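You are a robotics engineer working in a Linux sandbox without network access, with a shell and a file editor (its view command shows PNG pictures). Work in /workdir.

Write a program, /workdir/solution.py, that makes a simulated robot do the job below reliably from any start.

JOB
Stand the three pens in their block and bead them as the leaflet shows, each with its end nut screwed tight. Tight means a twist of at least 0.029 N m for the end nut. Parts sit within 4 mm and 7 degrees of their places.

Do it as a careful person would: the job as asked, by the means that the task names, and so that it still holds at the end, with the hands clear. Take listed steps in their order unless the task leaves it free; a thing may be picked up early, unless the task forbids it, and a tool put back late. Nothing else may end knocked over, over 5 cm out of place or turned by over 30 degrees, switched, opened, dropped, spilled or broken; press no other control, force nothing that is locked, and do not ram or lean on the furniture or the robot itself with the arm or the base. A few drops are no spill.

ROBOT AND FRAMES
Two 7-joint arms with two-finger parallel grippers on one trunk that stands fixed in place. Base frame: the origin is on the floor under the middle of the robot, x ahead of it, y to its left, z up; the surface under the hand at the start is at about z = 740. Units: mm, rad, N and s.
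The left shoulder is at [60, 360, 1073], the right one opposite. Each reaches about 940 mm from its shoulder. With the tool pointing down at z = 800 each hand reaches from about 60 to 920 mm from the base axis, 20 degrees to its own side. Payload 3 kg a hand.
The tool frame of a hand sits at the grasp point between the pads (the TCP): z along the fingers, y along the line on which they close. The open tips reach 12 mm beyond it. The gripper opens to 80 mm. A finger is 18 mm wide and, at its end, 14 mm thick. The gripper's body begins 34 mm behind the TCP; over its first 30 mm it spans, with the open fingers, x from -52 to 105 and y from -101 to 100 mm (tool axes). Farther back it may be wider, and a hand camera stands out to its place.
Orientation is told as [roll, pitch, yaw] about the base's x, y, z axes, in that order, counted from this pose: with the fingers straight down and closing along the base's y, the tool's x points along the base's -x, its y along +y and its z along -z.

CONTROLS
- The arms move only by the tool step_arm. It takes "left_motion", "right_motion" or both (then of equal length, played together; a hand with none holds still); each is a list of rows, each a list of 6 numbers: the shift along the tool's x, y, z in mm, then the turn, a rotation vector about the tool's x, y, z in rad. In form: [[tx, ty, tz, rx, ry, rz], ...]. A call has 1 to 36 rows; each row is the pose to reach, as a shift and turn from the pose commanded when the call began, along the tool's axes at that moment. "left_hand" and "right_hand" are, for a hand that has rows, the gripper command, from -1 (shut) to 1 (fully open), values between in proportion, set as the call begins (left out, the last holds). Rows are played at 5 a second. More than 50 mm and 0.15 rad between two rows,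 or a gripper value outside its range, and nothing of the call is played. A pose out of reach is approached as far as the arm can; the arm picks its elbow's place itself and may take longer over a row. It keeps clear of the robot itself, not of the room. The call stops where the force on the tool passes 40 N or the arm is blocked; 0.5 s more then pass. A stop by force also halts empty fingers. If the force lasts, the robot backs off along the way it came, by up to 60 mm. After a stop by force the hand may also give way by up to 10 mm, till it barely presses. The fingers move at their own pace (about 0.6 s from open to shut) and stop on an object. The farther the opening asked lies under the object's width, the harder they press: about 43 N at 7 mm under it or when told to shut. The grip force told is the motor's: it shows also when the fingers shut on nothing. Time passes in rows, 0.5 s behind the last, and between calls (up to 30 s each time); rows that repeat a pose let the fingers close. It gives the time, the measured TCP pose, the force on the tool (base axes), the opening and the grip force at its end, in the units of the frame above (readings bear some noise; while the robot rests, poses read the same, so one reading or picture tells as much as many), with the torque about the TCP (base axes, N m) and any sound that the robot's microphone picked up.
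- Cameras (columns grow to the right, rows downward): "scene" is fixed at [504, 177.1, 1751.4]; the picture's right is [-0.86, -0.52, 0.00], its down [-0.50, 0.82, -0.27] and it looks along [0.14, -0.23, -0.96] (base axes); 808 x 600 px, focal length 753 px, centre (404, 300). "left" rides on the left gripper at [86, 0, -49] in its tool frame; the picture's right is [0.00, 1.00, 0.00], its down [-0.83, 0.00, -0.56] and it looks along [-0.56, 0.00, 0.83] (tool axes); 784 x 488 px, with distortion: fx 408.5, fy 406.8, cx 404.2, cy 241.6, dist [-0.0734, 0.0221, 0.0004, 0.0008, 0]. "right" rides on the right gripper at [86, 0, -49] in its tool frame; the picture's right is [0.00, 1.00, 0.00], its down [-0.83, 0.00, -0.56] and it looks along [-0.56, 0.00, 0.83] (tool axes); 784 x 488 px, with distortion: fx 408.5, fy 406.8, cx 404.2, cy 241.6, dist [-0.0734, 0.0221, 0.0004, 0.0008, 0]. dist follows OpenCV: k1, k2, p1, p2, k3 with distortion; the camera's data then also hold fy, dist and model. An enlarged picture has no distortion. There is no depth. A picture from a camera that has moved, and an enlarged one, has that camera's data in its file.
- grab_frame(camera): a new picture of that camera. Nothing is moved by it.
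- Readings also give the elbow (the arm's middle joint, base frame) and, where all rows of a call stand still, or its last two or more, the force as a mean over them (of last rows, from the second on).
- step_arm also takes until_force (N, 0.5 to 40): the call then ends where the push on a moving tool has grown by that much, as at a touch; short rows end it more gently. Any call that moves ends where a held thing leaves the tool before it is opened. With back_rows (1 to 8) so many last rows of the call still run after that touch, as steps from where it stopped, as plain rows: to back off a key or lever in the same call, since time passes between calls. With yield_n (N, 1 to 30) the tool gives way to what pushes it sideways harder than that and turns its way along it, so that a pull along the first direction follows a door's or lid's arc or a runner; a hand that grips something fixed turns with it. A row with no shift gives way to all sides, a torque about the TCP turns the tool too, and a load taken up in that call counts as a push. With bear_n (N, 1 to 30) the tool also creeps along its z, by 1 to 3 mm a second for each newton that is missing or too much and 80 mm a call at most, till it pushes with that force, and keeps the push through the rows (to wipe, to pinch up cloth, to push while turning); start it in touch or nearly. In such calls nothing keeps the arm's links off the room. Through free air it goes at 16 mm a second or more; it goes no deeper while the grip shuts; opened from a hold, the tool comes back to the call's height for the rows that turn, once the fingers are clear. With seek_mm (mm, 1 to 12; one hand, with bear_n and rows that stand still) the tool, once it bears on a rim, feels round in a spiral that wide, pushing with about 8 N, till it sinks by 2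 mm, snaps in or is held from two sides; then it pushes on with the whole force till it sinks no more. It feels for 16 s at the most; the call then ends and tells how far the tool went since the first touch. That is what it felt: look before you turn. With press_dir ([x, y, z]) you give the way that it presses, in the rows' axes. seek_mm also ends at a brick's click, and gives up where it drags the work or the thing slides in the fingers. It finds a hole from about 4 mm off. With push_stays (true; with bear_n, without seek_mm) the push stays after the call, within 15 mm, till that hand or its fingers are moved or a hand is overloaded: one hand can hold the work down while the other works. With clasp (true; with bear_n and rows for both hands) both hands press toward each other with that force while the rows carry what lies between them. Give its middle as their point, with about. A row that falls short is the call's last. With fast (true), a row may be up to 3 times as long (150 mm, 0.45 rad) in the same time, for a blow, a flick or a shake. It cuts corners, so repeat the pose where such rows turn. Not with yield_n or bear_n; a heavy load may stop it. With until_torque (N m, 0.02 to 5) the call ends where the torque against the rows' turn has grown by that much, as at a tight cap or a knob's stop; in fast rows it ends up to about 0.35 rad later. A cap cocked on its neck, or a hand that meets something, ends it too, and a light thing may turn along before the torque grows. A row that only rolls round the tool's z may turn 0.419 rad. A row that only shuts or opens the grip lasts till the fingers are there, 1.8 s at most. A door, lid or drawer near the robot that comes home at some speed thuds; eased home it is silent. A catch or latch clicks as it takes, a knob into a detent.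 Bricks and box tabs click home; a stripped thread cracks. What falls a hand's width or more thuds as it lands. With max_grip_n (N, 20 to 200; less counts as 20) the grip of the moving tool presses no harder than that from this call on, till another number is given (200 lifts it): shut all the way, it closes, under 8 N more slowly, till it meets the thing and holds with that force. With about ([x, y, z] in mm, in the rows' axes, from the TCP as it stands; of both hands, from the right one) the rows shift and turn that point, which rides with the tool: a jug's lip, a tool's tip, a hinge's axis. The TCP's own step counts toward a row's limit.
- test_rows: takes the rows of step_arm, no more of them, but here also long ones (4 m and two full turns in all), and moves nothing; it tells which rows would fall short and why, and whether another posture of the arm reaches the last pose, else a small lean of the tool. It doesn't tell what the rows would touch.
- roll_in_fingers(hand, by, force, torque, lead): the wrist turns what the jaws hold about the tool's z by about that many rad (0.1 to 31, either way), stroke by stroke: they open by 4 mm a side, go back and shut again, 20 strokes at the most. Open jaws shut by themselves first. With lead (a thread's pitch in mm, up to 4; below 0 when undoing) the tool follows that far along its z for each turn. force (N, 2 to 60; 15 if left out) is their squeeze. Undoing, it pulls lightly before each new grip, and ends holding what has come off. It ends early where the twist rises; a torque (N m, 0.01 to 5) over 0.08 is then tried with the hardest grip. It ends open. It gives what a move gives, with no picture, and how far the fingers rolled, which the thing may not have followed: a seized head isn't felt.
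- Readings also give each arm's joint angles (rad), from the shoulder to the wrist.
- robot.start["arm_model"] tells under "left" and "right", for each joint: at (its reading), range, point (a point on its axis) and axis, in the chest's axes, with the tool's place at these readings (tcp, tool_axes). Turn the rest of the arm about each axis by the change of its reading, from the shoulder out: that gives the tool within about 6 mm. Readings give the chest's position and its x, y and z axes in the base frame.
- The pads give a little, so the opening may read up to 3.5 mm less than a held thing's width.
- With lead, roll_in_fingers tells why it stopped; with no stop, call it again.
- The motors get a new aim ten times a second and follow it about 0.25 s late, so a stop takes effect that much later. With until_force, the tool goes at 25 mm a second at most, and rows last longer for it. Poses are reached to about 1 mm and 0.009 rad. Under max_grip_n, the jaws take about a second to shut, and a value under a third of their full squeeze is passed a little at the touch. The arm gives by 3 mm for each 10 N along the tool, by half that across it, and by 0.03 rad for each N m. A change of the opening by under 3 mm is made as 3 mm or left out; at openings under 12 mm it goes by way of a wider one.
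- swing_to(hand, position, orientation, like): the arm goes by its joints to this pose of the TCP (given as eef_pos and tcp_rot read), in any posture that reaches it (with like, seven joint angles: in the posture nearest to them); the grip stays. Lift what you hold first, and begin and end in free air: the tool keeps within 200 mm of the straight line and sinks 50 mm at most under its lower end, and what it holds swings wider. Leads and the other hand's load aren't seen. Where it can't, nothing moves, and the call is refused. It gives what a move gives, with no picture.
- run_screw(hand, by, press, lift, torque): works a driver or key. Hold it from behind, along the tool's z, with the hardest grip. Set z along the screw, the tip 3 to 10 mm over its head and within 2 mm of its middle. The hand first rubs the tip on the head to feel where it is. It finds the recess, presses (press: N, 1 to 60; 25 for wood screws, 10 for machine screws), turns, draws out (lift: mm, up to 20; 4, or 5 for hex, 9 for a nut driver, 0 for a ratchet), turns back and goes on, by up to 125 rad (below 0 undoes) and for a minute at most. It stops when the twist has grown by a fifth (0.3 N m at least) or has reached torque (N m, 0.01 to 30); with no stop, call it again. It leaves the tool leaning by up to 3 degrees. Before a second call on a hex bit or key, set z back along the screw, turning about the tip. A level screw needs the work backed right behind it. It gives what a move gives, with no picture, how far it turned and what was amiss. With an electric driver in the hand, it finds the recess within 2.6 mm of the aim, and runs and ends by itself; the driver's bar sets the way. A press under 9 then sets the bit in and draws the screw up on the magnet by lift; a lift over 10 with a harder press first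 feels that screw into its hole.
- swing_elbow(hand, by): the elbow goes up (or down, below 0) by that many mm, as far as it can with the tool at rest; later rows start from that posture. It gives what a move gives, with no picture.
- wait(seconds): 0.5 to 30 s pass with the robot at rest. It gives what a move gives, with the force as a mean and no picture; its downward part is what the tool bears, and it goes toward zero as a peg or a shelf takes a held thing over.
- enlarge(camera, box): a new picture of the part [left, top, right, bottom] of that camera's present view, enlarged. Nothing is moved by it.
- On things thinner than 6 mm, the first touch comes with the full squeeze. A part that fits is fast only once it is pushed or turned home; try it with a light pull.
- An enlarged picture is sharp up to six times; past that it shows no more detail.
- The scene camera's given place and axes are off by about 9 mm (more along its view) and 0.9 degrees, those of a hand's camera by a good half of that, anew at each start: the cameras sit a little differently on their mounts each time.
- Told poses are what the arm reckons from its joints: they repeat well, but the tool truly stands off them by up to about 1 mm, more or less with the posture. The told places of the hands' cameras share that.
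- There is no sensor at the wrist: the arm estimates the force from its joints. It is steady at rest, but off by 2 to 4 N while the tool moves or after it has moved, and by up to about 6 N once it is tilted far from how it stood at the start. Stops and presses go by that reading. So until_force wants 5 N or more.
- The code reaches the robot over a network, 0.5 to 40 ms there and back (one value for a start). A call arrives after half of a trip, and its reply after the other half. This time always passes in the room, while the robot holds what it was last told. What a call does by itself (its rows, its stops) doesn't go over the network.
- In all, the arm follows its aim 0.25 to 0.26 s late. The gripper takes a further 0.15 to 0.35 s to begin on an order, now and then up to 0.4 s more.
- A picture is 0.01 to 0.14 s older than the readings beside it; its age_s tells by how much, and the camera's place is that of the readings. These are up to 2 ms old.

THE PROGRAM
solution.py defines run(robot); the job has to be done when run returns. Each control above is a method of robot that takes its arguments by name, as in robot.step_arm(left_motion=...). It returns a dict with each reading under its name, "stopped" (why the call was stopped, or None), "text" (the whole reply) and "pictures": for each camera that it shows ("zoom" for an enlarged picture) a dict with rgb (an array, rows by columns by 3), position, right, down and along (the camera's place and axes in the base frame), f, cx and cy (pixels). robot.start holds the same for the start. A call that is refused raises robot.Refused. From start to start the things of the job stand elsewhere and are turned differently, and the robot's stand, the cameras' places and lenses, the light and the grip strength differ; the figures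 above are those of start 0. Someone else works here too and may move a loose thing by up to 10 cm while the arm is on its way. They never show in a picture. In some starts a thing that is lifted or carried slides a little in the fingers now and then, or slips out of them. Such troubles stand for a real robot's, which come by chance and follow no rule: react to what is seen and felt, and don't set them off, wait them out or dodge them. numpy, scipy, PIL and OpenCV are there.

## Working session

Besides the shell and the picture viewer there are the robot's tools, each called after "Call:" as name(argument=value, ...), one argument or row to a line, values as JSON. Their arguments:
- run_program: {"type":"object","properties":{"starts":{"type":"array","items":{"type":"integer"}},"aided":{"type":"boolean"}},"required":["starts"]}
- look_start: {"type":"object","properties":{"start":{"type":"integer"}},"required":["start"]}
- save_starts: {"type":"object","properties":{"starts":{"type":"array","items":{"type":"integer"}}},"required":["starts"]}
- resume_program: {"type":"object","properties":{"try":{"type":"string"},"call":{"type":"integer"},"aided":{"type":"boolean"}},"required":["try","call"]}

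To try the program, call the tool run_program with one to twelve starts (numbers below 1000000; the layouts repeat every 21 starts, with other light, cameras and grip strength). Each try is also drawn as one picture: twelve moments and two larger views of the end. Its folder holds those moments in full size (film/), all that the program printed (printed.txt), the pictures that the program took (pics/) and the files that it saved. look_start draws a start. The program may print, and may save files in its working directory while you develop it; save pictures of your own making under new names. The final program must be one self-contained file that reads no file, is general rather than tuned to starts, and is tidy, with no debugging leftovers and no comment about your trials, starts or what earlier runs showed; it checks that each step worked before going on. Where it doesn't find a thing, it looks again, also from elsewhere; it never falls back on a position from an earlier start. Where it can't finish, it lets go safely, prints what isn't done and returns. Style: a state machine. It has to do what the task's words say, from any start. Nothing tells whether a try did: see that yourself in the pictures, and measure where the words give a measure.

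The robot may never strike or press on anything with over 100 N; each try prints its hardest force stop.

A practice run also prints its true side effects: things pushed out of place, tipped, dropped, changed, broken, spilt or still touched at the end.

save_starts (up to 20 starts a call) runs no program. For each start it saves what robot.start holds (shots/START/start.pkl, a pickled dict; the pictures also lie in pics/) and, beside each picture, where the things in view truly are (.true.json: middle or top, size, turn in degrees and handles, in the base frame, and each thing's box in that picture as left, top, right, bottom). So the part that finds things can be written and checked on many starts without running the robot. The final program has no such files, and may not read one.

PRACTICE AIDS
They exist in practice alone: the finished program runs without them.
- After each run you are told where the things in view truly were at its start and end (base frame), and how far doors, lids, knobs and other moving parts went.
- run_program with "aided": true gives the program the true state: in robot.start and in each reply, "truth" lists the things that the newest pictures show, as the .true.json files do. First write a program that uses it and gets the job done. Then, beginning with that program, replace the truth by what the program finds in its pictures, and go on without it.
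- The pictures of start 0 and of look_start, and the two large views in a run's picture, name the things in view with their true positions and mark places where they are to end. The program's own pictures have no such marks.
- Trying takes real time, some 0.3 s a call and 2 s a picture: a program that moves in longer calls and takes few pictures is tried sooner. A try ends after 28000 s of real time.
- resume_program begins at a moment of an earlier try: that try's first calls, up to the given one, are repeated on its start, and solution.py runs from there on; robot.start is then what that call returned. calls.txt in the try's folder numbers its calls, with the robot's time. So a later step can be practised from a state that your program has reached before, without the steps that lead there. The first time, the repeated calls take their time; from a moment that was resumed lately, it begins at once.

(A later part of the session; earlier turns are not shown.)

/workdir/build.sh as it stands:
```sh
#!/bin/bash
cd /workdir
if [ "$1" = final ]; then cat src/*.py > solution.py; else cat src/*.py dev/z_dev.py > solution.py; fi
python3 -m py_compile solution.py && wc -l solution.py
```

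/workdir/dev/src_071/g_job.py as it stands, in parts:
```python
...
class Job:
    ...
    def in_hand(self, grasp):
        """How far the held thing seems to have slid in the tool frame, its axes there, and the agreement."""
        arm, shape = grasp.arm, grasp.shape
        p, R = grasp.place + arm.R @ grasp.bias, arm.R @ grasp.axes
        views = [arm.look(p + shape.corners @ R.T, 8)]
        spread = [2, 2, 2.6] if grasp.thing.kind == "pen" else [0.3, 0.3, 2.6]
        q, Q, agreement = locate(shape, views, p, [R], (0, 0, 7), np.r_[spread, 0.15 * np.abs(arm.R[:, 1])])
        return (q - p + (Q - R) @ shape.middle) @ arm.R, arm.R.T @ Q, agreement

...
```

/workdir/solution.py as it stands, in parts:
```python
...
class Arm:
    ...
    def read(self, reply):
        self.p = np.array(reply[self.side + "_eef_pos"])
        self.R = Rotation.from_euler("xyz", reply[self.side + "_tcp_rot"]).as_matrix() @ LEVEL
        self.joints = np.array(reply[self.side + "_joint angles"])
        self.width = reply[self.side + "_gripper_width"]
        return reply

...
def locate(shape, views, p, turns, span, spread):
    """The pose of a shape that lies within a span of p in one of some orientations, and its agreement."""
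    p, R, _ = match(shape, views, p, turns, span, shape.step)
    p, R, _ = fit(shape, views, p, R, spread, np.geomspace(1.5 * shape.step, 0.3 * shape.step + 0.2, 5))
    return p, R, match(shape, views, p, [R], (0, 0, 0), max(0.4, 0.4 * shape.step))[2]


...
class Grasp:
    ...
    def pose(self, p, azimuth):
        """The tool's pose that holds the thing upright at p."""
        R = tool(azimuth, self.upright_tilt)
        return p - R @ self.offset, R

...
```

```bash
cd /workdir && python3 - <<'E'
p='/workdir/src/g_job.py'; s=open(p).read()
a='''        spread = [2, 2, 2.6] if grasp.thing.kind == "pen" else [0.3, 0.3, 2.6]
        q, Q, agreement = locate(shape, views, p, [R], (0, 0, 7), np.r_[spread, 0.15 * np.abs(arm.R[:, 1])])
'''
b='''        spread = np.r_[[2, 2, 2.6] if grasp.thing.kind == "pen" else [0.3, 0.3, 2.6], 0.15 * np.abs(arm.R[:, 1])]
        poses = [locate(shape, views, p, [R], (0, 0, span), spread) for span in (7, 1)]
        q, Q, agreement = max(poses, key=lambda pose: pose[2])      # reflections can mislead the wide search
'''
assert s.count(a)==1; open(p,'w').write(s.replace(a,b))
E
./build.sh final && awk 'length>120' solution.py | wc -l && diff dev/solution_071.py solution.py; grep -nE "open\(|pickle|truth|imwrite|import " solution.py
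```

```text
1972 solution.py
0
1459,1460c1459,1461
<         spread = [2, 2, 2.6] if grasp.thing.kind == "pen" else [0.3, 0.3, 2.6]
<         q, Q, agreement = locate(shape, views, p, [R], (0, 0, 7), np.r_[spread, 0.15 * np.abs(arm.R[:, 1])])
---
>         spread = np.r_[[2, 2, 2.6] if grasp.thing.kind == "pen" else [0.3, 0.3, 2.6], 0.15 * np.abs(arm.R[:, 1])]
>         poses = [locate(shape, views, p, [R], (0, 0, span), spread) for span in (7, 1)]
>         q, Q, agreement = max(poses, key=lambda pose: pose[2])      # reflections can mislead the wide search
5:import copy
6:import itertools
8:import cv2
9:import numpy as np
10:from scipy.spatial.transform import Rotation
```

Call:
run_program(
  starts=[220,221,222,223,224,225,226,227,228,229,230,231],
)

```text
start 220: the program ran to its end; ended at 1671 s after 1249 calls; force stops 0; side effects: none; picture: runs/072_start220/film.png
truly, at the start (base frame, mm): pen block middle [703.0, 149.0, 763.0], turned -1.0 degrees; pink pen middle [721.0, 377.0, 759.0], turned -81.0 degrees; white round bead middle [608.0, -182.0, 750.0], turned -77.0 degrees; red diamond bead middle [598.0, 61.0, 750.0], turned 144.0 degrees; yellow round bead middle [694.0, 75.0, 750.0], turned -117.0 degrees; teal pen middle [730.0, 327.0, 759.0], turned -80.0 degrees; blue barrel bead middle [817.0, -204.0, 758.0], turned -86.0 degrees; white diamond bead middle [716.0, -21.0, 758.0], turned 35.0 degrees; green round bead middle [742.0, 250.0, 750.0], turned 14.0 degrees; black pen middle [713.0, 427.0, 759.0], turned -81.0 degrees; orange round bead middle [736.0, -308.0, 750.0], turned 74.0 degrees; purple barrel bead middle [815.0, 46.0, 750.0], turned -117.0 degrees; pink diamond bead middle [621.0, -102.0,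 750.0], turned -77.0 degrees; end nut middle [742.0, -136.0, 756.0], turned -89.0 degrees; end nut middle [740.0, -88.0, 756.0], turned -89.0 degrees; end nut middle [843.0, -177.0, 747.0], turned 85.0 degrees
truly, at the end (base frame, mm): pen block middle [602.0, 48.0, 763.0], turned -90.0 degrees; pink pen middle [603.0, 118.0, 822.0], turned -102.0 degrees; white round bead middle [603.0, 118.0, 840.0], turned -46.0 degrees; red diamond bead middle [603.0, 118.0, 860.0], turned 28.0 degrees; yellow round bead middle [604.0, 118.0, 880.0], turned 22.0 degrees; teal pen middle [602.0, 48.0, 822.0], turned -103.0 degrees; blue barrel bead middle [602.0, 48.0, 840.0], turned -49.0 degrees; white diamond bead middle [602.0, 47.0, 860.0], turned -111.0 degrees; green round bead middle [602.0, 48.0, 880.0], turned -5.0 degrees; black pen middle [603.0, -23.0, 822.0], turned -101.0 degrees; orange round bead middle [603.0, -23.0, 840.0], turned 104.0 degrees; purple barrel bead middle [603.0, -24.0, 860.0], turned -95.0 degrees; pink diamond bead middle [604.0, -24.0, 880.0], turned -122.0 degrees; end nut middle [602.0, 47.0, 898.0], turned -67.0 degrees; end nut middle [604.0, 118.0, 898.0], turned -101.0 degrees; end nut middle [604.0, -24.0, 898.0], turned -40.0 degrees
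The black pen stands.
The teal pen stands.
Setback in lift: the pink pen does not sit well in the fingers
The pink pen stands.
The white round bead is on the pink pen.
The blue barrel bead is on the teal pen.
Setback in thread: the orange round bead does not go onto the rod
The orange round bead is on the black pen.
The red diamond bead is on the pink pen.
The white diamond bead is on the teal pen.
The purple barrel bead is on the black pen.
The yellow round bead is on the pink pen.
The green round bead is on the teal pen.
The pink diamond bead is on the black pen.
The steel nut is on the pink pen.
The steel nut is on the teal pen.
The steel nut is on the black pen.
The nut on the black pen is tight.
The nut on the teal pen is tight.
The nut on the pink pen is tight.
The three pens are beaded and their nuts are tight.

start 221: the program ran to its end; ended at 1694 s after 1277 calls; force stops 0; side effects: none; picture: runs/072_start221/film.png
truly, at the start (base frame, mm): pen block middle [640.0, 16.0, 763.0], turned -112.0 degrees; pink pen middle [831.0, 250.0, 759.0], turned -120.0 degrees; white round bead middle [664.0, -304.0, 750.0], turned -23.0 degrees; red diamond bead middle [746.0, -19.0, 750.0], turned -65.0 degrees; yellow round bead middle [756.0, 83.0, 750.0], turned -108.0 degrees; teal pen middle [805.0, 206.0, 759.0], turned -120.0 degrees; blue barrel bead middle [638.0, -419.0, 750.0], turned 54.0 degrees; white diamond bead middle [860.0, -95.0, 750.0], turned 121.0 degrees; green round bead middle [805.0, -36.0, 750.0], turned -97.0 degrees; black pen middle [856.0, 293.0, 759.0], turned -120.0 degrees; orange round bead middle [616.0, -334.0, 750.0], turned -42.0 degrees; purple barrel bead middle [740.0, -151.0, 758.0],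 turned 38.0 degrees; pink diamond bead middle [747.0, -269.0, 758.0], turned -96.0 degrees; end nut middle [797.0, -274.0, 756.0], turned -96.0 degrees; end nut middle [802.0, -227.0, 756.0], turned -96.0 degrees; end nut middle [842.0, -327.0, 756.0], turned -96.0 degrees
truly, at the end (base frame, mm): pen block middle [650.0, 26.0, 763.0], turned -80.0 degrees; pink pen middle [638.0, 94.0, 822.0], turned -90.0 degrees; white round bead middle [638.0, 94.0, 840.0], turned 12.0 degrees; red diamond bead middle [639.0, 94.0, 860.0], turned -132.0 degrees; yellow round bead middle [639.0, 94.0, 880.0], turned -120.0 degrees; teal pen middle [649.0, 26.0, 822.0], turned 114.0 degrees; blue barrel bead middle [649.0, 26.0, 840.0], turned 91.0 degrees; white diamond bead middle [649.0, 26.0, 860.0], turned 82.0 degrees; green round bead middle [648.0, 26.0, 880.0], turned -4.0 degrees; black pen middle [664.0, -43.0, 822.0], turned -92.0 degrees; orange round bead middle [665.0, -43.0, 840.0], turned -16.0 degrees; purple barrel bead middle [665.0, -43.0, 860.0], turned -26.0 degrees; pink diamond bead middle [666.0, -42.0, 880.0], turned -84.0 degrees; end nut middle [649.0, 26.0, 898.0], turned -57.0 degrees; end nut middle [639.0, 94.0, 898.0], turned -87.0 degrees; end nut middle [667.0, -42.0, 898.0], turned -67.0 degrees
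Setback in set_down: the left arm did not get to [648.  25. 822.]: stopped in row 4 (left hand): the held thing left the tool; the commanded pose is now the measured one
The black pen stands.
Setback in fetch: the green round bead is not where it was
Setback in insert: the left arm did not get to [637. 134. 885.]: stopped in row 3 (left hand): the held thing left the tool; the commanded pose is now the measured one
The teal pen stands.
The pink pen stands.
The white round bead is on the pink pen.
The blue barrel bead is on the teal pen.
The orange round bead is on the black pen.
The red diamond bead is on the pink pen.
The white diamond bead is on the teal pen.
The purple barrel bead is on the black pen.
The yellow round bead is on the pink pen.
Setback in thread: the green round bead does not go onto the rod
The green round bead is on the teal pen.
The pink diamond bead is on the black pen.
The steel nut is on the pink pen.
The steel nut is on the teal pen.
The steel nut is on the black pen.
The nut on the black pen is tight.
The nut on the teal pen is tight.
The nut on the pink pen is tight.
The three pens are beaded and their nuts are tight.

start 222: the program ran to its end; ended at 1329 s after 964 calls; force stops 0; side effects: none; picture: runs/072_start222/film.png
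truly, at the start (base frame, mm): pen block middle [705.0, 110.0, 763.0], turned 120.0 degrees; pink pen middle [759.0, 333.0, 759.0], turned -105.0 degrees; white round bead middle [628.0, -113.0, 750.0], turned 173.0 degrees; red diamond bead middle [817.0, 205.0, 750.0], turned 51.0 degrees; yellow round bead middle [791.0, -46.0, 750.0], turned -95.0 degrees; teal pen middle [745.0, 283.0, 759.0], turned -105.0 degrees; blue barrel bead middle [811.0, -339.0, 750.0], turned -60.0 degrees; white diamond bead middle [592.0, -36.0, 750.0], turned -102.0 degrees; green round bead middle [808.0, -161.0, 758.0], turned -71.0 degrees; black pen middle [772.0, 381.0, 759.0], turned -105.0 degrees; orange round bead middle [624.0, -288.0, 750.0], turned -66.0 degrees; purple barrel bead middle [590.0, 36.0, 750.0], turned 161.0 degrees; pink diamond bead middle [689.0, -221.0, 758.0], turned -91.0 degrees; end nut middle [739.0, -222.0, 756.0], turned -91.0 degrees; end nut middle [741.0, -174.0, 756.0], turned -91.0 degrees; end nut middle [761.0, -269.0, 754.0], turned 34.0 degrees
truly, at the end (base frame, mm): pen block middle [672.0, 50.0, 763.0], turned 99.0 degrees; pink pen middle [683.0, -20.0, 822.0], turned -92.0 degrees; white round bead middle [683.0, -20.0, 840.0], turned 157.0 degrees; red diamond bead middle [683.0, -21.0, 860.0], turned 34.0 degrees; yellow round bead middle [683.0, -21.0, 880.0], turned -82.0 degrees; teal pen middle [672.0, 49.0, 822.0], turned -92.0 degrees; blue barrel bead middle [673.0, 49.0, 840.0], turned -33.0 degrees; white diamond bead middle [672.0, 49.0, 860.0], turned -89.0 degrees; green round bead middle [672.0, 49.0, 880.0], turned -44.0 degrees; black pen middle [661.0, 119.0, 822.0], turned -92.0 degrees; orange round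 bead middle [662.0, 119.0, 840.0], turned -25.0 degrees; purple barrel bead middle [662.0, 119.0, 860.0], turned 143.0 degrees; pink diamond bead middle [662.0, 119.0, 880.0], turned -65.0 degrees; end nut middle [672.0, 49.0, 898.0], turned -76.0 degrees; end nut middle [683.0, -21.0, 898.0], turned -107.0 degrees; end nut middle [662.0, 119.0, 898.0], turned -43.0 degrees
The pink pen stands.
The teal pen stands.
The black pen stands.
The white round bead is on the pink pen.
The blue barrel bead is on the teal pen.
The orange round bead is on the black pen.
The red diamond bead is on the pink pen.
The white diamond bead is on the teal pen.
The purple barrel bead is on the black pen.
The yellow round bead is on the pink pen.
The green round bead is on the teal pen.
The pink diamond bead is on the black pen.
The steel nut is on the pink pen.
The steel nut is on the teal pen.
The steel nut is on the black pen.
The nut on the pink pen is tight.
The nut on the teal pen is tight.
The nut on the black pen is tight.
The three pens are beaded and their nuts are tight.

start 223: the program ran to its end; ended at 1600 s after 1331 calls; force stops 0; side effects: bp yellow round on the floor; picture: runs/072_start223/film.png
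truly, at the start (base frame, mm): pen block middle [752.0, -101.0, 763.0], turned 7.0 degrees; pink pen middle [713.0, 132.0, 759.0], turned -108.0 degrees; white round bead middle [778.0, -462.0, 750.0], turned 108.0 degrees; red diamond bead middle [827.0, 0.0, 750.0], turned 162.0 degrees; yellow round bead middle [594.0, -167.0, 750.0], turned 98.0 degrees; teal pen middle [697.0, 84.0, 759.0], turned -108.0 degrees; blue barrel bead middle [575.0, -348.0, 750.0], turned -149.0 degrees; white diamond bead middle [663.0, -15.0, 750.0], turned 26.0 degrees; green round bead middle [873.0, -147.0, 750.0], turned -41.0 degrees; black pen middle [728.0, 180.0, 759.0], turned -108.0 degrees; orange round bead middle [647.0, -400.0, 750.0], turned -51.0 degrees; purple barrel bead middle [577.0, -110.0, 750.0], turned -130.0 degrees; pink diamond bead middle [729.0, -314.0, 758.0], turned -72.0 degrees; end nut middle [792.0, -306.0, 756.0], turned -95.0 degrees; end nut middle [797.0, -258.0, 756.0], turned -95.0 degrees; end nut middle [838.0, -358.0, 756.0], turned -95.0 degrees
truly, at the end (base frame, mm): pen block middle [672.0, -177.0, 763.0], turned 90.0 degrees; pink pen middle [673.0, -247.0, 822.0], turned -99.0 degrees; white round bead middle [673.0, -247.0, 840.0], turned 135.0 degrees; red diamond bead middle [673.0, -247.0, 860.0], turned 132.0 degrees; yellow round bead middle [394.0, -301.0, 10.0], turned 86.0 degrees; teal pen middle [672.0, -177.0, 822.0], turned -100.0 degrees; blue barrel bead middle [672.0, -177.0, 840.0], turned -131.0 degrees; white diamond bead middle [672.0, -176.0, 860.0], turned 136.0 degrees; green round bead middle [625.0, 21.0, 750.0], turned -155.0 degrees; black pen middle [674.0, -106.0, 822.0], turned -123.0 degrees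; orange round bead middle [675.0, -105.0, 840.0], turned -29.0 degrees; purple barrel bead middle [675.0, -105.0, 860.0], turned -107.0 degrees; pink diamond bead middle [729.0, -314.0, 758.0], turned -72.0 degrees; end nut middle [792.0, -306.0, 756.0], turned -95.0 degrees; end nut middle [797.0, -258.0, 756.0], turned -95.0 degrees; end nut middle [838.0, -358.0, 756.0], turned -95.0 degrees
The pink pen stands.
The teal pen stands.
Setback in insert: the left arm did not get to [711. 284. 885.]: stopped in row 1 (left hand): the held thing left the tool; the commanded pose is now the measured one
The black pen stands.
Setback in fetch: the white round bead is not where it was
The white round bead is on the pink pen.
The blue barrel bead is on the teal pen.
The orange round bead is on the black pen.
The red diamond bead is on the pink pen.
The white diamond bead is on the teal pen.
The purple barrel bead is on the black pen.
Setback in thread: the right arm did not get to [ 679. -292.  935.]: stopped in row 4 (right hand): the held thing left the tool; the commanded pose is now the measured one
Not found: the yellow round bead
Not found: the yellow round bead
Not found: the yellow round bead
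Not found: the yellow round bead
Not found: the yellow round bead
Not found: the yellow round bead
Not found: the yellow round bead
Not found: the yellow round bead
Not done: the pink pen lacks its yellow round bead, steel nut; the teal pen lacks its green round bead, steel nut; the black pen lacks its pink diamond bead, steel nut

start 224: the program ran to its end; ended at 1292 s after 936 calls; force stops 0; side effects: none; picture: runs/072_start224/film.png
truly, at the start (base frame, mm): pen block middle [741.0, 1.0, 763.0], turned 3.0 degrees; pink pen middle [811.0, 259.0, 759.0], turned -66.0 degrees; white round bead middle [715.0, -366.0, 750.0], turned -31.0 degrees; red diamond bead middle [687.0, -68.0, 750.0], turned 140.0 degrees; yellow round bead middle [637.0, -101.0, 750.0], turned 151.0 degrees; teal pen middle [832.0, 212.0, 759.0], turned -66.0 degrees; blue barrel bead middle [793.0, -286.0, 749.0], turned -174.0 degrees; white diamond bead middle [689.0, -132.0, 750.0], turned 170.0 degrees; green round bead middle [808.0, 80.0, 750.0], turned -87.0 degrees; black pen middle [791.0, 304.0, 759.0], turned -66.0 degrees; orange round bead middle [795.0, -336.0, 750.0], turned -57.0 degrees; purple barrel bead middle [737.0, -149.0, 758.0], turned -108.0 degrees; pink diamond bead middle [762.0, -198.0, 758.0], turned -82.0 degrees; end nut middle [811.0, -191.0, 756.0], turned -82.0 degrees; end nut middle [805.0, -143.0, 756.0], turned -82.0 degrees; end nut middle [867.0, -232.0, 756.0], turned -82.0 degrees
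truly, at the end (base frame, mm): pen block middle [662.0, 50.0, 763.0], turned -81.0 degrees; pink pen middle [652.0, 118.0, 822.0], turned -94.0 degrees; white round bead middle [651.0, 117.0, 840.0], turned 4.0 degrees; red diamond bead middle [651.0, 116.0, 860.0], turned 130.0 degrees; yellow round bead middle [651.0, 116.0, 880.0], turned 141.0 degrees; teal pen middle [661.0, 48.0, 822.0], turned -70.0 degrees; blue barrel bead middle [661.0, 48.0, 840.0], turned -94.0 degrees; white diamond bead middle [660.0, 48.0, 860.0], turned 98.0 degrees; green round bead middle [660.0, 47.0, 880.0], turned 167.0 degrees; black pen middle [674.0, -20.0, 822.0], turned -96.0 degrees; orange round bead middle [674.0, -20.0, 840.0], turned -32.0 degrees; purple barrel bead middle [675.0, -20.0, 860.0], turned -68.0 degrees; pink diamond bead middle [676.0, -20.0, 880.0], turned -72.0 degrees; end nut middle [660.0, 46.0, 898.0], turned -62.0 degrees; end nut middle [651.0, 116.0, 898.0], turned -92.0 degrees; end nut middle [676.0, -21.0, 898.0], turned -67.0 degrees
The black pen stands.
The teal pen stands.
The pink pen stands.
The white round bead is on the pink pen.
The blue barrel bead is on the teal pen.
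The orange round bead is on the black pen.
The red diamond bead is on the pink pen.
The white diamond bead is on the teal pen.
The purple barrel bead is on the black pen.
The yellow round bead is on the pink pen.
The green round bead is on the teal pen.
The pink diamond bead is on the black pen.
The steel nut is on the pink pen.
The steel nut is on the teal pen.
The steel nut is on the black pen.
The nut on the black pen is tight.
The nut on the teal pen is tight.
The nut on the pink pen is tight.
The three pens are beaded and their nuts are tight.

start 225: the program ran to its end; ended at 2777 s after 2024 calls; force stops 0; side effects: none; picture: runs/072_start225/film.png
truly, at the start (base frame, mm): pen block middle [766.0, 177.0, 763.0], turned -2.0 degrees; pink pen middle [733.0, 356.0, 759.0], turned -94.0 degrees; white round bead middle [705.0, -211.0, 758.0], turned -77.0 degrees; red diamond bead middle [612.0, -13.0, 750.0], turned -128.0 degrees; yellow round bead middle [589.0, -120.0, 750.0], turned 29.0 degrees; teal pen middle [729.0, 304.0, 759.0], turned -94.0 degrees; blue barrel bead middle [617.0, -290.0, 750.0], turned 174.0 degrees; white diamond bead middle [813.0, 54.0, 750.0], turned 157.0 degrees; green round bead middle [685.0, 49.0, 750.0], turned 174.0 degrees; black pen middle [737.0, 405.0, 759.0], turned -94.0 degrees; orange round bead middle [724.0, -359.0, 750.0], turned 165.0 degrees; purple barrel bead middle [609.0, 148.0, 750.0], turned -34.0 degrees; pink diamond bead middle [621.0, -199.0, 750.0], turned -64.0 degrees; end nut middle [743.0, -218.0, 756.0], turned -90.0 degrees; end nut middle [750.0, -163.0, 754.0], turned -139.0 degrees; end nut middle [794.0, -265.0, 756.0], turned -90.0 degrees
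truly, at the end (base frame, mm): pen block middle [685.0, 24.0, 763.0], turned -82.0 degrees; pink pen middle [676.0, 95.0, 822.0], turned -139.0 degrees; white round bead middle [676.0, 96.0, 840.0], turned -46.0 degrees; red diamond bead middle [675.0, 96.0, 860.0], turned -103.0 degrees; yellow round bead middle [676.0, 97.0, 880.0], turned 38.0 degrees; teal pen middle [683.0, 25.0, 822.0], turned 109.0 degrees; blue barrel bead middle [683.0, 25.0, 840.0], turned -154.0 degrees; white diamond bead middle [683.0, 25.0, 860.0], turned 175.0 degrees; green round bead middle [682.0, 25.0, 880.0], turned 101.0 degrees; black pen middle [692.0, -46.0, 822.0], turned -95.0 degrees; orange round bead middle [692.0, -46.0, 840.0], turned -169.0 degrees; purple barrel bead middle [691.0, -46.0, 860.0], turned 23.0 degrees; pink diamond bead middle [690.0, -47.0, 880.0], turned -55.0 degrees; end nut middle [682.0, 26.0, 898.0], turned -69.0 degrees; end nut middle [676.0, 97.0, 898.0], turned -79.0 degrees; end nut middle [690.0, -47.0, 898.0], turned -59.0 degrees
The black pen stands.
Setback in insert: the teal pen is not between the fingers
Setback in insert: the left arm did not get to [719. 465. 806.]: stopped in row 3 (left hand): the held thing left the tool; the commanded pose is now the measured one
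Setback in insert: the left arm did not get to [700. 520. 870.]: stopped in row 2 (left hand): the held thing left the tool; the commanded pose is now the measured one
The pink pen stands.
Setback in choose: there is no way to take hold of the next thing
Setback in choose: there is no way to take hold of the next thing
Setback in choose: there is no way to take hold of the next thing
Setback in choose: there is no way to take hold of the next thing
Setback in choose: there is no way to take hold of the next thing
Setback in choose: there is no way to take hold of the next thing
Setback in choose: there is no way to take hold of the next thing
Setback in choose: there is no way to take hold of the next thing
Setback in choose: there is no way to take hold of the next thing
Setback in insert: the left arm did not get to [628. 389. 885.]: stopped in row 3 (left hand): the held thing left the tool; the commanded pose is now the measured one
Setback in fetch: the left arm did not get to [647. 379. 754.]: it fell short
Setback in fetch: the fingers did not get hold of the teal pen
Setback in fetch: the teal pen is not where it was
Not found: the teal pen
Not found: the teal pen
The teal pen stands.
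The white round bead is on the pink pen.
The blue barrel bead is on the teal pen.
The orange round bead is on the black pen.
The red diamond bead is on the pink pen.
The white diamond bead is on the teal pen.
The purple barrel bead is on the black pen.
The yellow round bead is on the pink pen.
The green round bead is on the teal pen.
The pink diamond bead is on the black pen.
The steel nut is on the pink pen.
The steel nut is on the teal pen.
The steel nut is on the black pen.
The nut on the black pen is tight.
The nut on the teal pen is tight.
The nut on the pink pen is tight.
The three pens are beaded and their nuts are tight.

start 226: the program ran to its end; ended at 1591 s after 1164 calls; force stops 0; side effects: none; picture: runs/072_start226/film.png
truly, at the start (base frame, mm): pen block middle [655.0, 93.0, 763.0], turned 83.0 degrees; pink pen middle [839.0, 296.0, 759.0], turned -117.0 degrees; white round bead middle [698.0, -264.0, 758.0], turned 58.0 degrees; red diamond bead middle [731.0, 12.0, 750.0], turned -133.0 degrees; yellow round bead middle [795.0, 29.0, 750.0], turned 72.0 degrees; teal pen middle [816.0, 250.0, 759.0], turned -117.0 degrees; blue barrel bead middle [812.0, -328.0, 750.0], turned 35.0 degrees; white diamond bead middle [691.0, -72.0, 750.0], turned 26.0 degrees; green round bead middle [642.0, -104.0, 750.0], turned -50.0 degrees; black pen middle [861.0, 341.0, 759.0], turned -117.0 degrees; orange round bead middle [871.0, -279.0, 750.0], turned -44.0 degrees; purple barrel bead middle [743.0, 71.0, 750.0], turned -170.0 degrees; pink diamond bead middle [601.0, -223.0, 750.0], turned -168.0 degrees; end nut middle [730.0, -219.0, 756.0], turned -90.0 degrees; end nut middle [730.0, -171.0, 756.0], turned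 -90.0 degrees; end nut middle [780.0, -267.0, 756.0], turned -90.0 degrees
truly, at the end (base frame, mm): pen block middle [636.0, 50.0, 763.0], turned 82.0 degrees; pink pen middle [629.0, -21.0, 822.0], turned -107.0 degrees; white round bead middle [629.0, -22.0, 840.0], turned 72.0 degrees; red diamond bead middle [629.0, -22.0, 860.0], turned -4.0 degrees; yellow round bead middle [630.0, -22.0, 880.0], turned 125.0 degrees; teal pen middle [637.0, 48.0, 822.0], turned -109.0 degrees; blue barrel bead middle [637.0, 48.0, 840.0], turned 101.0 degrees; white diamond bead middle [637.0, 48.0, 860.0], turned -90.0 degrees; green round bead middle [637.0, 47.0, 880.0], turned -119.0 degrees; black pen middle [646.0, 118.0, 822.0], turned -110.0 degrees; orange round bead middle [646.0, 118.0, 840.0], turned -5.0 degrees; purple barrel bead middle [646.0, 118.0, 860.0], turned -31.0 degrees; pink diamond bead middle [646.0, 117.0, 880.0], turned -142.0 degrees; end nut middle [637.0, 47.0, 898.0], turned -65.0 degrees; end nut middle [631.0, -22.0, 898.0], turned -104.0 degrees; end nut middle [646.0, 118.0, 898.0], turned -47.0 degrees
The pink pen stands.
Setback in lift: the left arm did not get to [802. 258. 791.]: stopped in row 4 (left hand): the held thing left the tool; the commanded pose is now the measured one
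The teal pen stands.
The black pen stands.
The white round bead is on the pink pen.
The blue barrel bead is on the teal pen.
Setback in thread: the orange round bead does not go onto the rod
Setback in fetch: the orange round bead is not where it was
The orange round bead is on the black pen.
The red diamond bead is on the pink pen.
The white diamond bead is on the teal pen.
The purple barrel bead is on the black pen.
The yellow round bead is on the pink pen.
The green round bead is on the teal pen.
The pink diamond bead is on the black pen.
The steel nut is on the pink pen.
The steel nut is on the teal pen.
The steel nut is on the black pen.
The nut on the pink pen is tight.
The nut on the teal pen is tight.
The nut on the black pen is tight.
The three pens are beaded and their nuts are tight.

start 227: the program ran to its end; ended at 1359 s after 1017 calls; force stops 0; side effects: none; picture: runs/072_start227/film.png
truly, at the start (base frame, mm): pen block middle [740.0, 110.0, 763.0], turned -90.0 degrees; pink pen middle [856.0, 386.0, 759.0], turned -97.0 degrees; white round bead middle [604.0, -207.0, 750.0], turned -80.0 degrees; red diamond bead middle [653.0, 6.0, 750.0], turned 27.0 degrees; yellow round bead middle [576.0, 20.0, 750.0], turned 150.0 degrees; teal pen middle [850.0, 335.0, 759.0], turned -97.0 degrees; blue barrel bead middle [851.0, -242.0, 750.0], turned -22.0 degrees; white diamond bead middle [806.0, 116.0, 750.0], turned 118.0 degrees; green round bead middle [636.0, 143.0, 750.0], turned 157.0 degrees; black pen middle [861.0, 436.0, 759.0], turned -97.0 degrees; orange round bead middle [721.0, -248.0, 758.0], turned -19.0 degrees; purple barrel bead middle [676.0, 260.0, 750.0], turned 58.0 degrees; pink diamond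 bead middle [678.0, -215.0, 758.0], turned 88.0 degrees; end nut middle [725.0, -190.0, 756.0], turned -84.0 degrees; end nut middle [720.0, -143.0, 756.0], turned -84.0 degrees; end nut middle [795.0, -223.0, 754.0], turned 140.0 degrees
truly, at the end (base frame, mm): pen block middle [660.0, 50.0, 763.0], turned -82.0 degrees; pink pen middle [649.0, 119.0, 822.0], turned -91.0 degrees; white round bead middle [648.0, 118.0, 840.0], turned -59.0 degrees; red diamond bead middle [648.0, 118.0, 860.0], turned 75.0 degrees; yellow round bead middle [647.0, 118.0, 880.0], turned 139.0 degrees; teal pen middle [661.0, 49.0, 822.0], turned -74.0 degrees; blue barrel bead middle [662.0, 49.0, 840.0], turned 14.0 degrees; white diamond bead middle [662.0, 49.0, 860.0], turned 77.0 degrees; green round bead middle [662.0, 49.0, 880.0], turned -172.0 degrees; black pen middle [670.0, -20.0, 822.0], turned -92.0 degrees; orange round bead middle [669.0, -20.0, 840.0], turned -8.0 degrees; purple barrel bead middle [669.0, -21.0, 860.0], turned 127.0 degrees; pink diamond bead middle [669.0, -21.0, 880.0], turned 40.0 degrees; end nut middle [662.0, 49.0, 898.0], turned -61.0 degrees; end nut middle [647.0, 118.0, 898.0], turned -135.0 degrees; end nut middle [669.0, -22.0, 898.0], turned -76.0 degrees
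The black pen stands.
The teal pen stands.
The pink pen stands.
The white round bead is on the pink pen.
The blue barrel bead is on the teal pen.
The orange round bead is on the black pen.
The red diamond bead is on the pink pen.
The white diamond bead is on the teal pen.
The purple barrel bead is on the black pen.
The yellow round bead is on the pink pen.
The green round bead is on the teal pen.
The pink diamond bead is on the black pen.
The steel nut is on the pink pen.
The steel nut is on the teal pen.
The steel nut is on the black pen.
The nut on the black pen is tight.
The nut on the teal pen is tight.
The nut on the pink pen is tight.
The three pens are beaded and their nuts are tight.

start 228: the program ran to its end; ended at 1336 s after 968 calls; force stops 0; side effects: none; picture: runs/072_start228/film.png
truly, at the start (base frame, mm): pen block middle [727.0, 195.0, 763.0], turned -86.0 degrees; pink pen middle [751.0, 451.0, 759.0], turned -82.0 degrees; white round bead middle [663.0, -157.0, 758.0], turned 34.0 degrees; red diamond bead middle [835.0, 25.0, 750.0], turned 168.0 degrees; yellow round bead middle [606.0, 129.0, 750.0], turned 106.0 degrees; teal pen middle [758.0, 401.0, 759.0], turned -82.0 degrees; blue barrel bead middle [786.0, -266.0, 750.0], turned 146.0 degrees; white diamond bead middle [769.0, 50.0, 750.0], turned 11.0 degrees; green round bead middle [857.0, 120.0, 750.0], turned -79.0 degrees; black pen middle [744.0, 501.0, 759.0], turned -82.0 degrees; orange round bead middle [845.0, -129.0, 750.0], turned -80.0 degrees; purple barrel bead middle [816.0, 101.0, 750.0], turned 78.0 degrees; pink diamond bead middle [614.0, -107.0, 750.0], turned -78.0 degrees; end nut middle [730.0, -119.0, 756.0], turned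 -90.0 degrees; end nut middle [730.0, -71.0, 756.0], turned -90.0 degrees; end nut middle [797.0, -165.0, 754.0], turned -28.0 degrees
truly, at the end (base frame, mm): pen block middle [610.0, 49.0, 763.0], turned -98.0 degrees; pink pen middle [622.0, 118.0, 822.0], turned -87.0 degrees; white round bead middle [623.0, 118.0, 840.0], turned 92.0 degrees; red diamond bead middle [623.0, 118.0, 860.0], turned 80.0 degrees; yellow round bead middle [624.0, 118.0, 880.0], turned 146.0 degrees; teal pen middle [610.0, 50.0, 822.0], turned -84.0 degrees; blue barrel bead middle [609.0, 50.0, 840.0], turned -179.0 degrees; white diamond bead middle [609.0, 50.0, 860.0], turned -12.0 degrees; green round bead middle [608.0, 50.0, 880.0], turned -102.0 degrees; black pen middle [600.0, -19.0, 822.0], turned -109.0 degrees; orange round bead middle [599.0, -19.0, 840.0], turned -79.0 degrees; purple barrel bead middle [599.0, -18.0, 860.0], turned 55.0 degrees; pink diamond bead middle [599.0, -18.0, 880.0], turned -108.0 degrees; end nut middle [609.0, 50.0, 898.0], turned -69.0 degrees; end nut middle [624.0, 118.0, 898.0], turned -71.0 degrees; end nut middle [599.0, -18.0, 898.0], turned -54.0 degrees
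The black pen stands.
The teal pen stands.
The pink pen stands.
The white round bead is on the pink pen.
The blue barrel bead is on the teal pen.
The orange round bead is on the black pen.
The red diamond bead is on the pink pen.
The white diamond bead is on the teal pen.
The purple barrel bead is on the black pen.
The yellow round bead is on the pink pen.
The green round bead is on the teal pen.
The pink diamond bead is on the black pen.
The steel nut is on the pink pen.
The steel nut is on the teal pen.
The steel nut is on the black pen.
The nut on the black pen is tight.
The nut on the teal pen is tight.
The nut on the pink pen is tight.
The three pens are beaded and their nuts are tight.

start 229: the program ran to its end; ended at 1321 s after 950 calls; force stops 0; side effects: none; picture: runs/072_start229/film.png
truly, at the start (base frame, mm): pen block middle [719.0, 156.0, 763.0], turned -163.0 degrees; pink pen middle [759.0, 332.0, 759.0], turned -99.0 degrees; white round bead middle [604.0, -259.0, 750.0], turned 109.0 degrees; red diamond bead middle [784.0, 58.0, 750.0], turned -130.0 degrees; yellow round bead middle [784.0, -148.0, 758.0], turned 3.0 degrees; teal pen middle [751.0, 281.0, 759.0], turned -99.0 degrees; blue barrel bead middle [839.0, -321.0, 750.0], turned 147.0 degrees; white diamond bead middle [641.0, 20.0, 750.0], turned 61.0 degrees; green round bead middle [714.0, -5.0, 750.0], turned 78.0 degrees; black pen middle [767.0, 381.0, 759.0], turned -99.0 degrees; orange round bead middle [878.0, -152.0, 750.0], turned 134.0 degrees; purple barrel bead middle [765.0, -55.0, 750.0], turned 6.0 degrees; pink diamond bead middle [582.0, -195.0, 750.0], turned 148.0 degrees; end nut middle [730.0, -219.0, 756.0], turned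 -90.0 degrees; end nut middle [730.0, -171.0, 756.0], turned -90.0 degrees; end nut middle [780.0, -267.0, 756.0], turned -90.0 degrees
truly, at the end (base frame, mm): pen block middle [624.0, 27.0, 763.0], turned -82.0 degrees; pink pen middle [615.0, 96.0, 822.0], turned -71.0 degrees; white round bead middle [615.0, 96.0, 840.0], turned -133.0 degrees; red diamond bead middle [615.0, 96.0, 860.0], turned -123.0 degrees; yellow round bead middle [615.0, 96.0, 880.0], turned -30.0 degrees; teal pen middle [625.0, 26.0, 822.0], turned -73.0 degrees; blue barrel bead middle [626.0, 25.0, 840.0], turned 179.0 degrees; white diamond bead middle [626.0, 25.0, 860.0], turned -77.0 degrees; green round bead middle [626.0, 24.0, 880.0], turned -70.0 degrees; black pen middle [634.0, -42.0, 822.0], turned -93.0 degrees; orange round bead middle [634.0, -42.0, 840.0], turned -64.0 degrees; purple barrel bead middle [634.0, -42.0, 860.0], turned -118.0 degrees; pink diamond bead middle [633.0, -42.0, 880.0], turned 145.0 degrees; end nut middle [627.0, 25.0, 898.0], turned -65.0 degrees; end nut middle [615.0, 96.0, 898.0], turned -95.0 degrees; end nut middle [634.0, -42.0, 898.0], turned -61.0 degrees
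The black pen stands.
The teal pen stands.
The pink pen stands.
The white round bead is on the pink pen.
The blue barrel bead is on the teal pen.
The orange round bead is on the black pen.
The red diamond bead is on the pink pen.
The white diamond bead is on the teal pen.
The purple barrel bead is on the black pen.
The yellow round bead is on the pink pen.
The green round bead is on the teal pen.
The pink diamond bead is on the black pen.
The steel nut is on the pink pen.
The steel nut is on the teal pen.
The steel nut is on the black pen.
The nut on the black pen is tight.
The nut on the teal pen is tight.
The nut on the pink pen is tight.
The three pens are beaded and their nuts are tight.

start 230: the program ran to its end; ended at 1327 s after 968 calls; force stops 0; side effects: none; picture: runs/072_start230/film.png
truly, at the start (base frame, mm): pen block middle [675.0, 125.0, 763.0], turned 142.0 degrees; pink pen middle [831.0, 312.0, 759.0], turned -89.0 degrees; white round bead middle [586.0, -286.0, 750.0], turned -22.0 degrees; red diamond bead middle [646.0, -49.0, 750.0], turned 126.0 degrees; yellow round bead middle [803.0, -134.0, 758.0], turned 69.0 degrees; teal pen middle [833.0, 261.0, 759.0], turned -89.0 degrees; blue barrel bead middle [869.0, -236.0, 750.0], turned 163.0 degrees; white diamond bead middle [711.0, -98.0, 758.0], turned -142.0 degrees; green round bead middle [814.0, -36.0, 750.0], turned -118.0 degrees; black pen middle [830.0, 362.0, 759.0], turned -89.0 degrees; orange round bead middle [687.0, -361.0, 750.0], turned -3.0 degrees; purple barrel bead middle [808.0, 77.0, 750.0], turned -59.0 degrees; pink diamond bead middle [641.0, -232.0, 750.0], turned -115.0 degrees; end nut middle [730.0, -219.0, 756.0],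 turned -90.0 degrees; end nut middle [730.0, -171.0, 756.0], turned -90.0 degrees; end nut middle [780.0, -267.0, 756.0], turned -90.0 degrees
truly, at the end (base frame, mm): pen block middle [648.0, 49.0, 763.0], turned 98.0 degrees; pink pen middle [658.0, -20.0, 822.0], turned -93.0 degrees; white round bead middle [658.0, -20.0, 840.0], turned -26.0 degrees; red diamond bead middle [658.0, -20.0, 860.0], turned 124.0 degrees; yellow round bead middle [658.0, -20.0, 880.0], turned 100.0 degrees; teal pen middle [649.0, 48.0, 822.0], turned -92.0 degrees; blue barrel bead middle [649.0, 48.0, 840.0], turned -159.0 degrees; white diamond bead middle [649.0, 48.0, 860.0], turned 158.0 degrees; green round bead middle [650.0, 48.0, 880.0], turned 138.0 degrees; black pen middle [637.0, 117.0, 822.0], turned -96.0 degrees; orange round bead middle [637.0, 117.0, 840.0], turned 37.0 degrees; purple barrel bead middle [636.0, 116.0, 860.0], turned -18.0 degrees; pink diamond bead middle [636.0, 116.0, 880.0], turned -45.0 degrees; end nut middle [650.0, 47.0, 898.0], turned -68.0 degrees; end nut middle [658.0, -20.0, 898.0], turned -102.0 degrees; end nut middle [635.0, 116.0, 898.0], turned -48.0 degrees
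The pink pen stands.
The teal pen stands.
The black pen stands.
The white round bead is on the pink pen.
The blue barrel bead is on the teal pen.
The orange round bead is on the black pen.
The red diamond bead is on the pink pen.
The white diamond bead is on the teal pen.
The purple barrel bead is on the black pen.
The yellow round bead is on the pink pen.
The green round bead is on the teal pen.
The pink diamond bead is on the black pen.
The steel nut is on the pink pen.
The steel nut is on the teal pen.
The steel nut is on the black pen.
The nut on the pink pen is tight.
The nut on the teal pen is tight.
The nut on the black pen is tight.
The three pens are beaded and their nuts are tight.

start 231: the program ran to its end; ended at 1306 s after 981 calls; force stops 0; side effects: none; picture: runs/072_start231/film.png
truly, at the start (base frame, mm): pen block middle [709.0, 71.0, 763.0], turned 20.0 degrees; pink pen middle [728.0, 247.0, 759.0], turned -84.0 degrees; white round bead middle [741.0, -403.0, 750.0], turned 113.0 degrees; red diamond bead middle [597.0, -187.0, 750.0], turned -127.0 degrees; yellow round bead middle [657.0, -129.0, 750.0], turned 132.0 degrees; teal pen middle [734.0, 196.0, 759.0], turned -84.0 degrees; blue barrel bead middle [642.0, -338.0, 750.0], turned -41.0 degrees; white diamond bead middle [592.0, -61.0, 750.0], turned 68.0 degrees; green round bead middle [720.0, -40.0, 750.0], turned 43.0 degrees; black pen middle [723.0, 296.0, 759.0], turned -84.0 degrees; orange round bead middle [913.0, -250.0, 750.0], turned -35.0 degrees; purple barrel bead middle [770.0, -60.0, 750.0], turned -160.0 degrees; pink diamond bead middle [625.0, -282.0, 750.0], turned 180.0 degrees; end nut middle [787.0, -275.0, 756.0], turned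 -95.0 degrees; end nut middle [791.0, -227.0, 756.0], turned -95.0 degrees; end nut middle [834.0, -341.0, 754.0], turned 91.0 degrees
truly, at the end (base frame, mm): pen block middle [647.0, 52.0, 763.0], turned 106.0 degrees; pink pen middle [668.0, -16.0, 822.0], turned -85.0 degrees; white round bead middle [668.0, -17.0, 840.0], turned 139.0 degrees; red diamond bead middle [669.0, -17.0, 860.0], turned -117.0 degrees; yellow round bead middle [669.0, -18.0, 880.0], turned 82.0 degrees; teal pen middle [648.0, 51.0, 822.0], turned -84.0 degrees; blue barrel bead middle [648.0, 51.0, 840.0], turned 4.0 degrees; white diamond bead middle [648.0, 51.0, 860.0], turned 68.0 degrees; green round bead middle [648.0, 51.0, 880.0], turned -75.0 degrees; black pen middle [628.0, 119.0, 822.0], turned -87.0 degrees; orange round bead middle [629.0, 119.0, 840.0], turned -86.0 degrees; purple barrel bead middle [629.0, 119.0, 860.0], turned 102.0 degrees; pink diamond bead middle [629.0, 119.0, 880.0], turned -158.0 degrees; end nut middle [648.0, 51.0, 898.0], turned -61.0 degrees; end nut middle [669.0, -18.0, 898.0], turned -98.0 degrees; end nut middle [629.0, 119.0, 898.0], turned -109.0 degrees
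Setback in fetch: the fingers did not get hold of the pen block
The pink pen stands.
The teal pen stands.
The black pen stands.
The white round bead is on the pink pen.
The blue barrel bead is on the teal pen.
The orange round bead is on the black pen.
The red diamond bead is on the pink pen.
The white diamond bead is on the teal pen.
The purple barrel bead is on the black pen.
The yellow round bead is on the pink pen.
The green round bead is on the teal pen.
The pink diamond bead is on the black pen.
The steel nut is on the pink pen.
The steel nut is on the teal pen.
The steel nut is on the black pen.
The nut on the pink pen is tight.
The nut on the teal pen is tight.
The nut on the black pen is tight.
The three pens are beaded and their nuts are tight.
```

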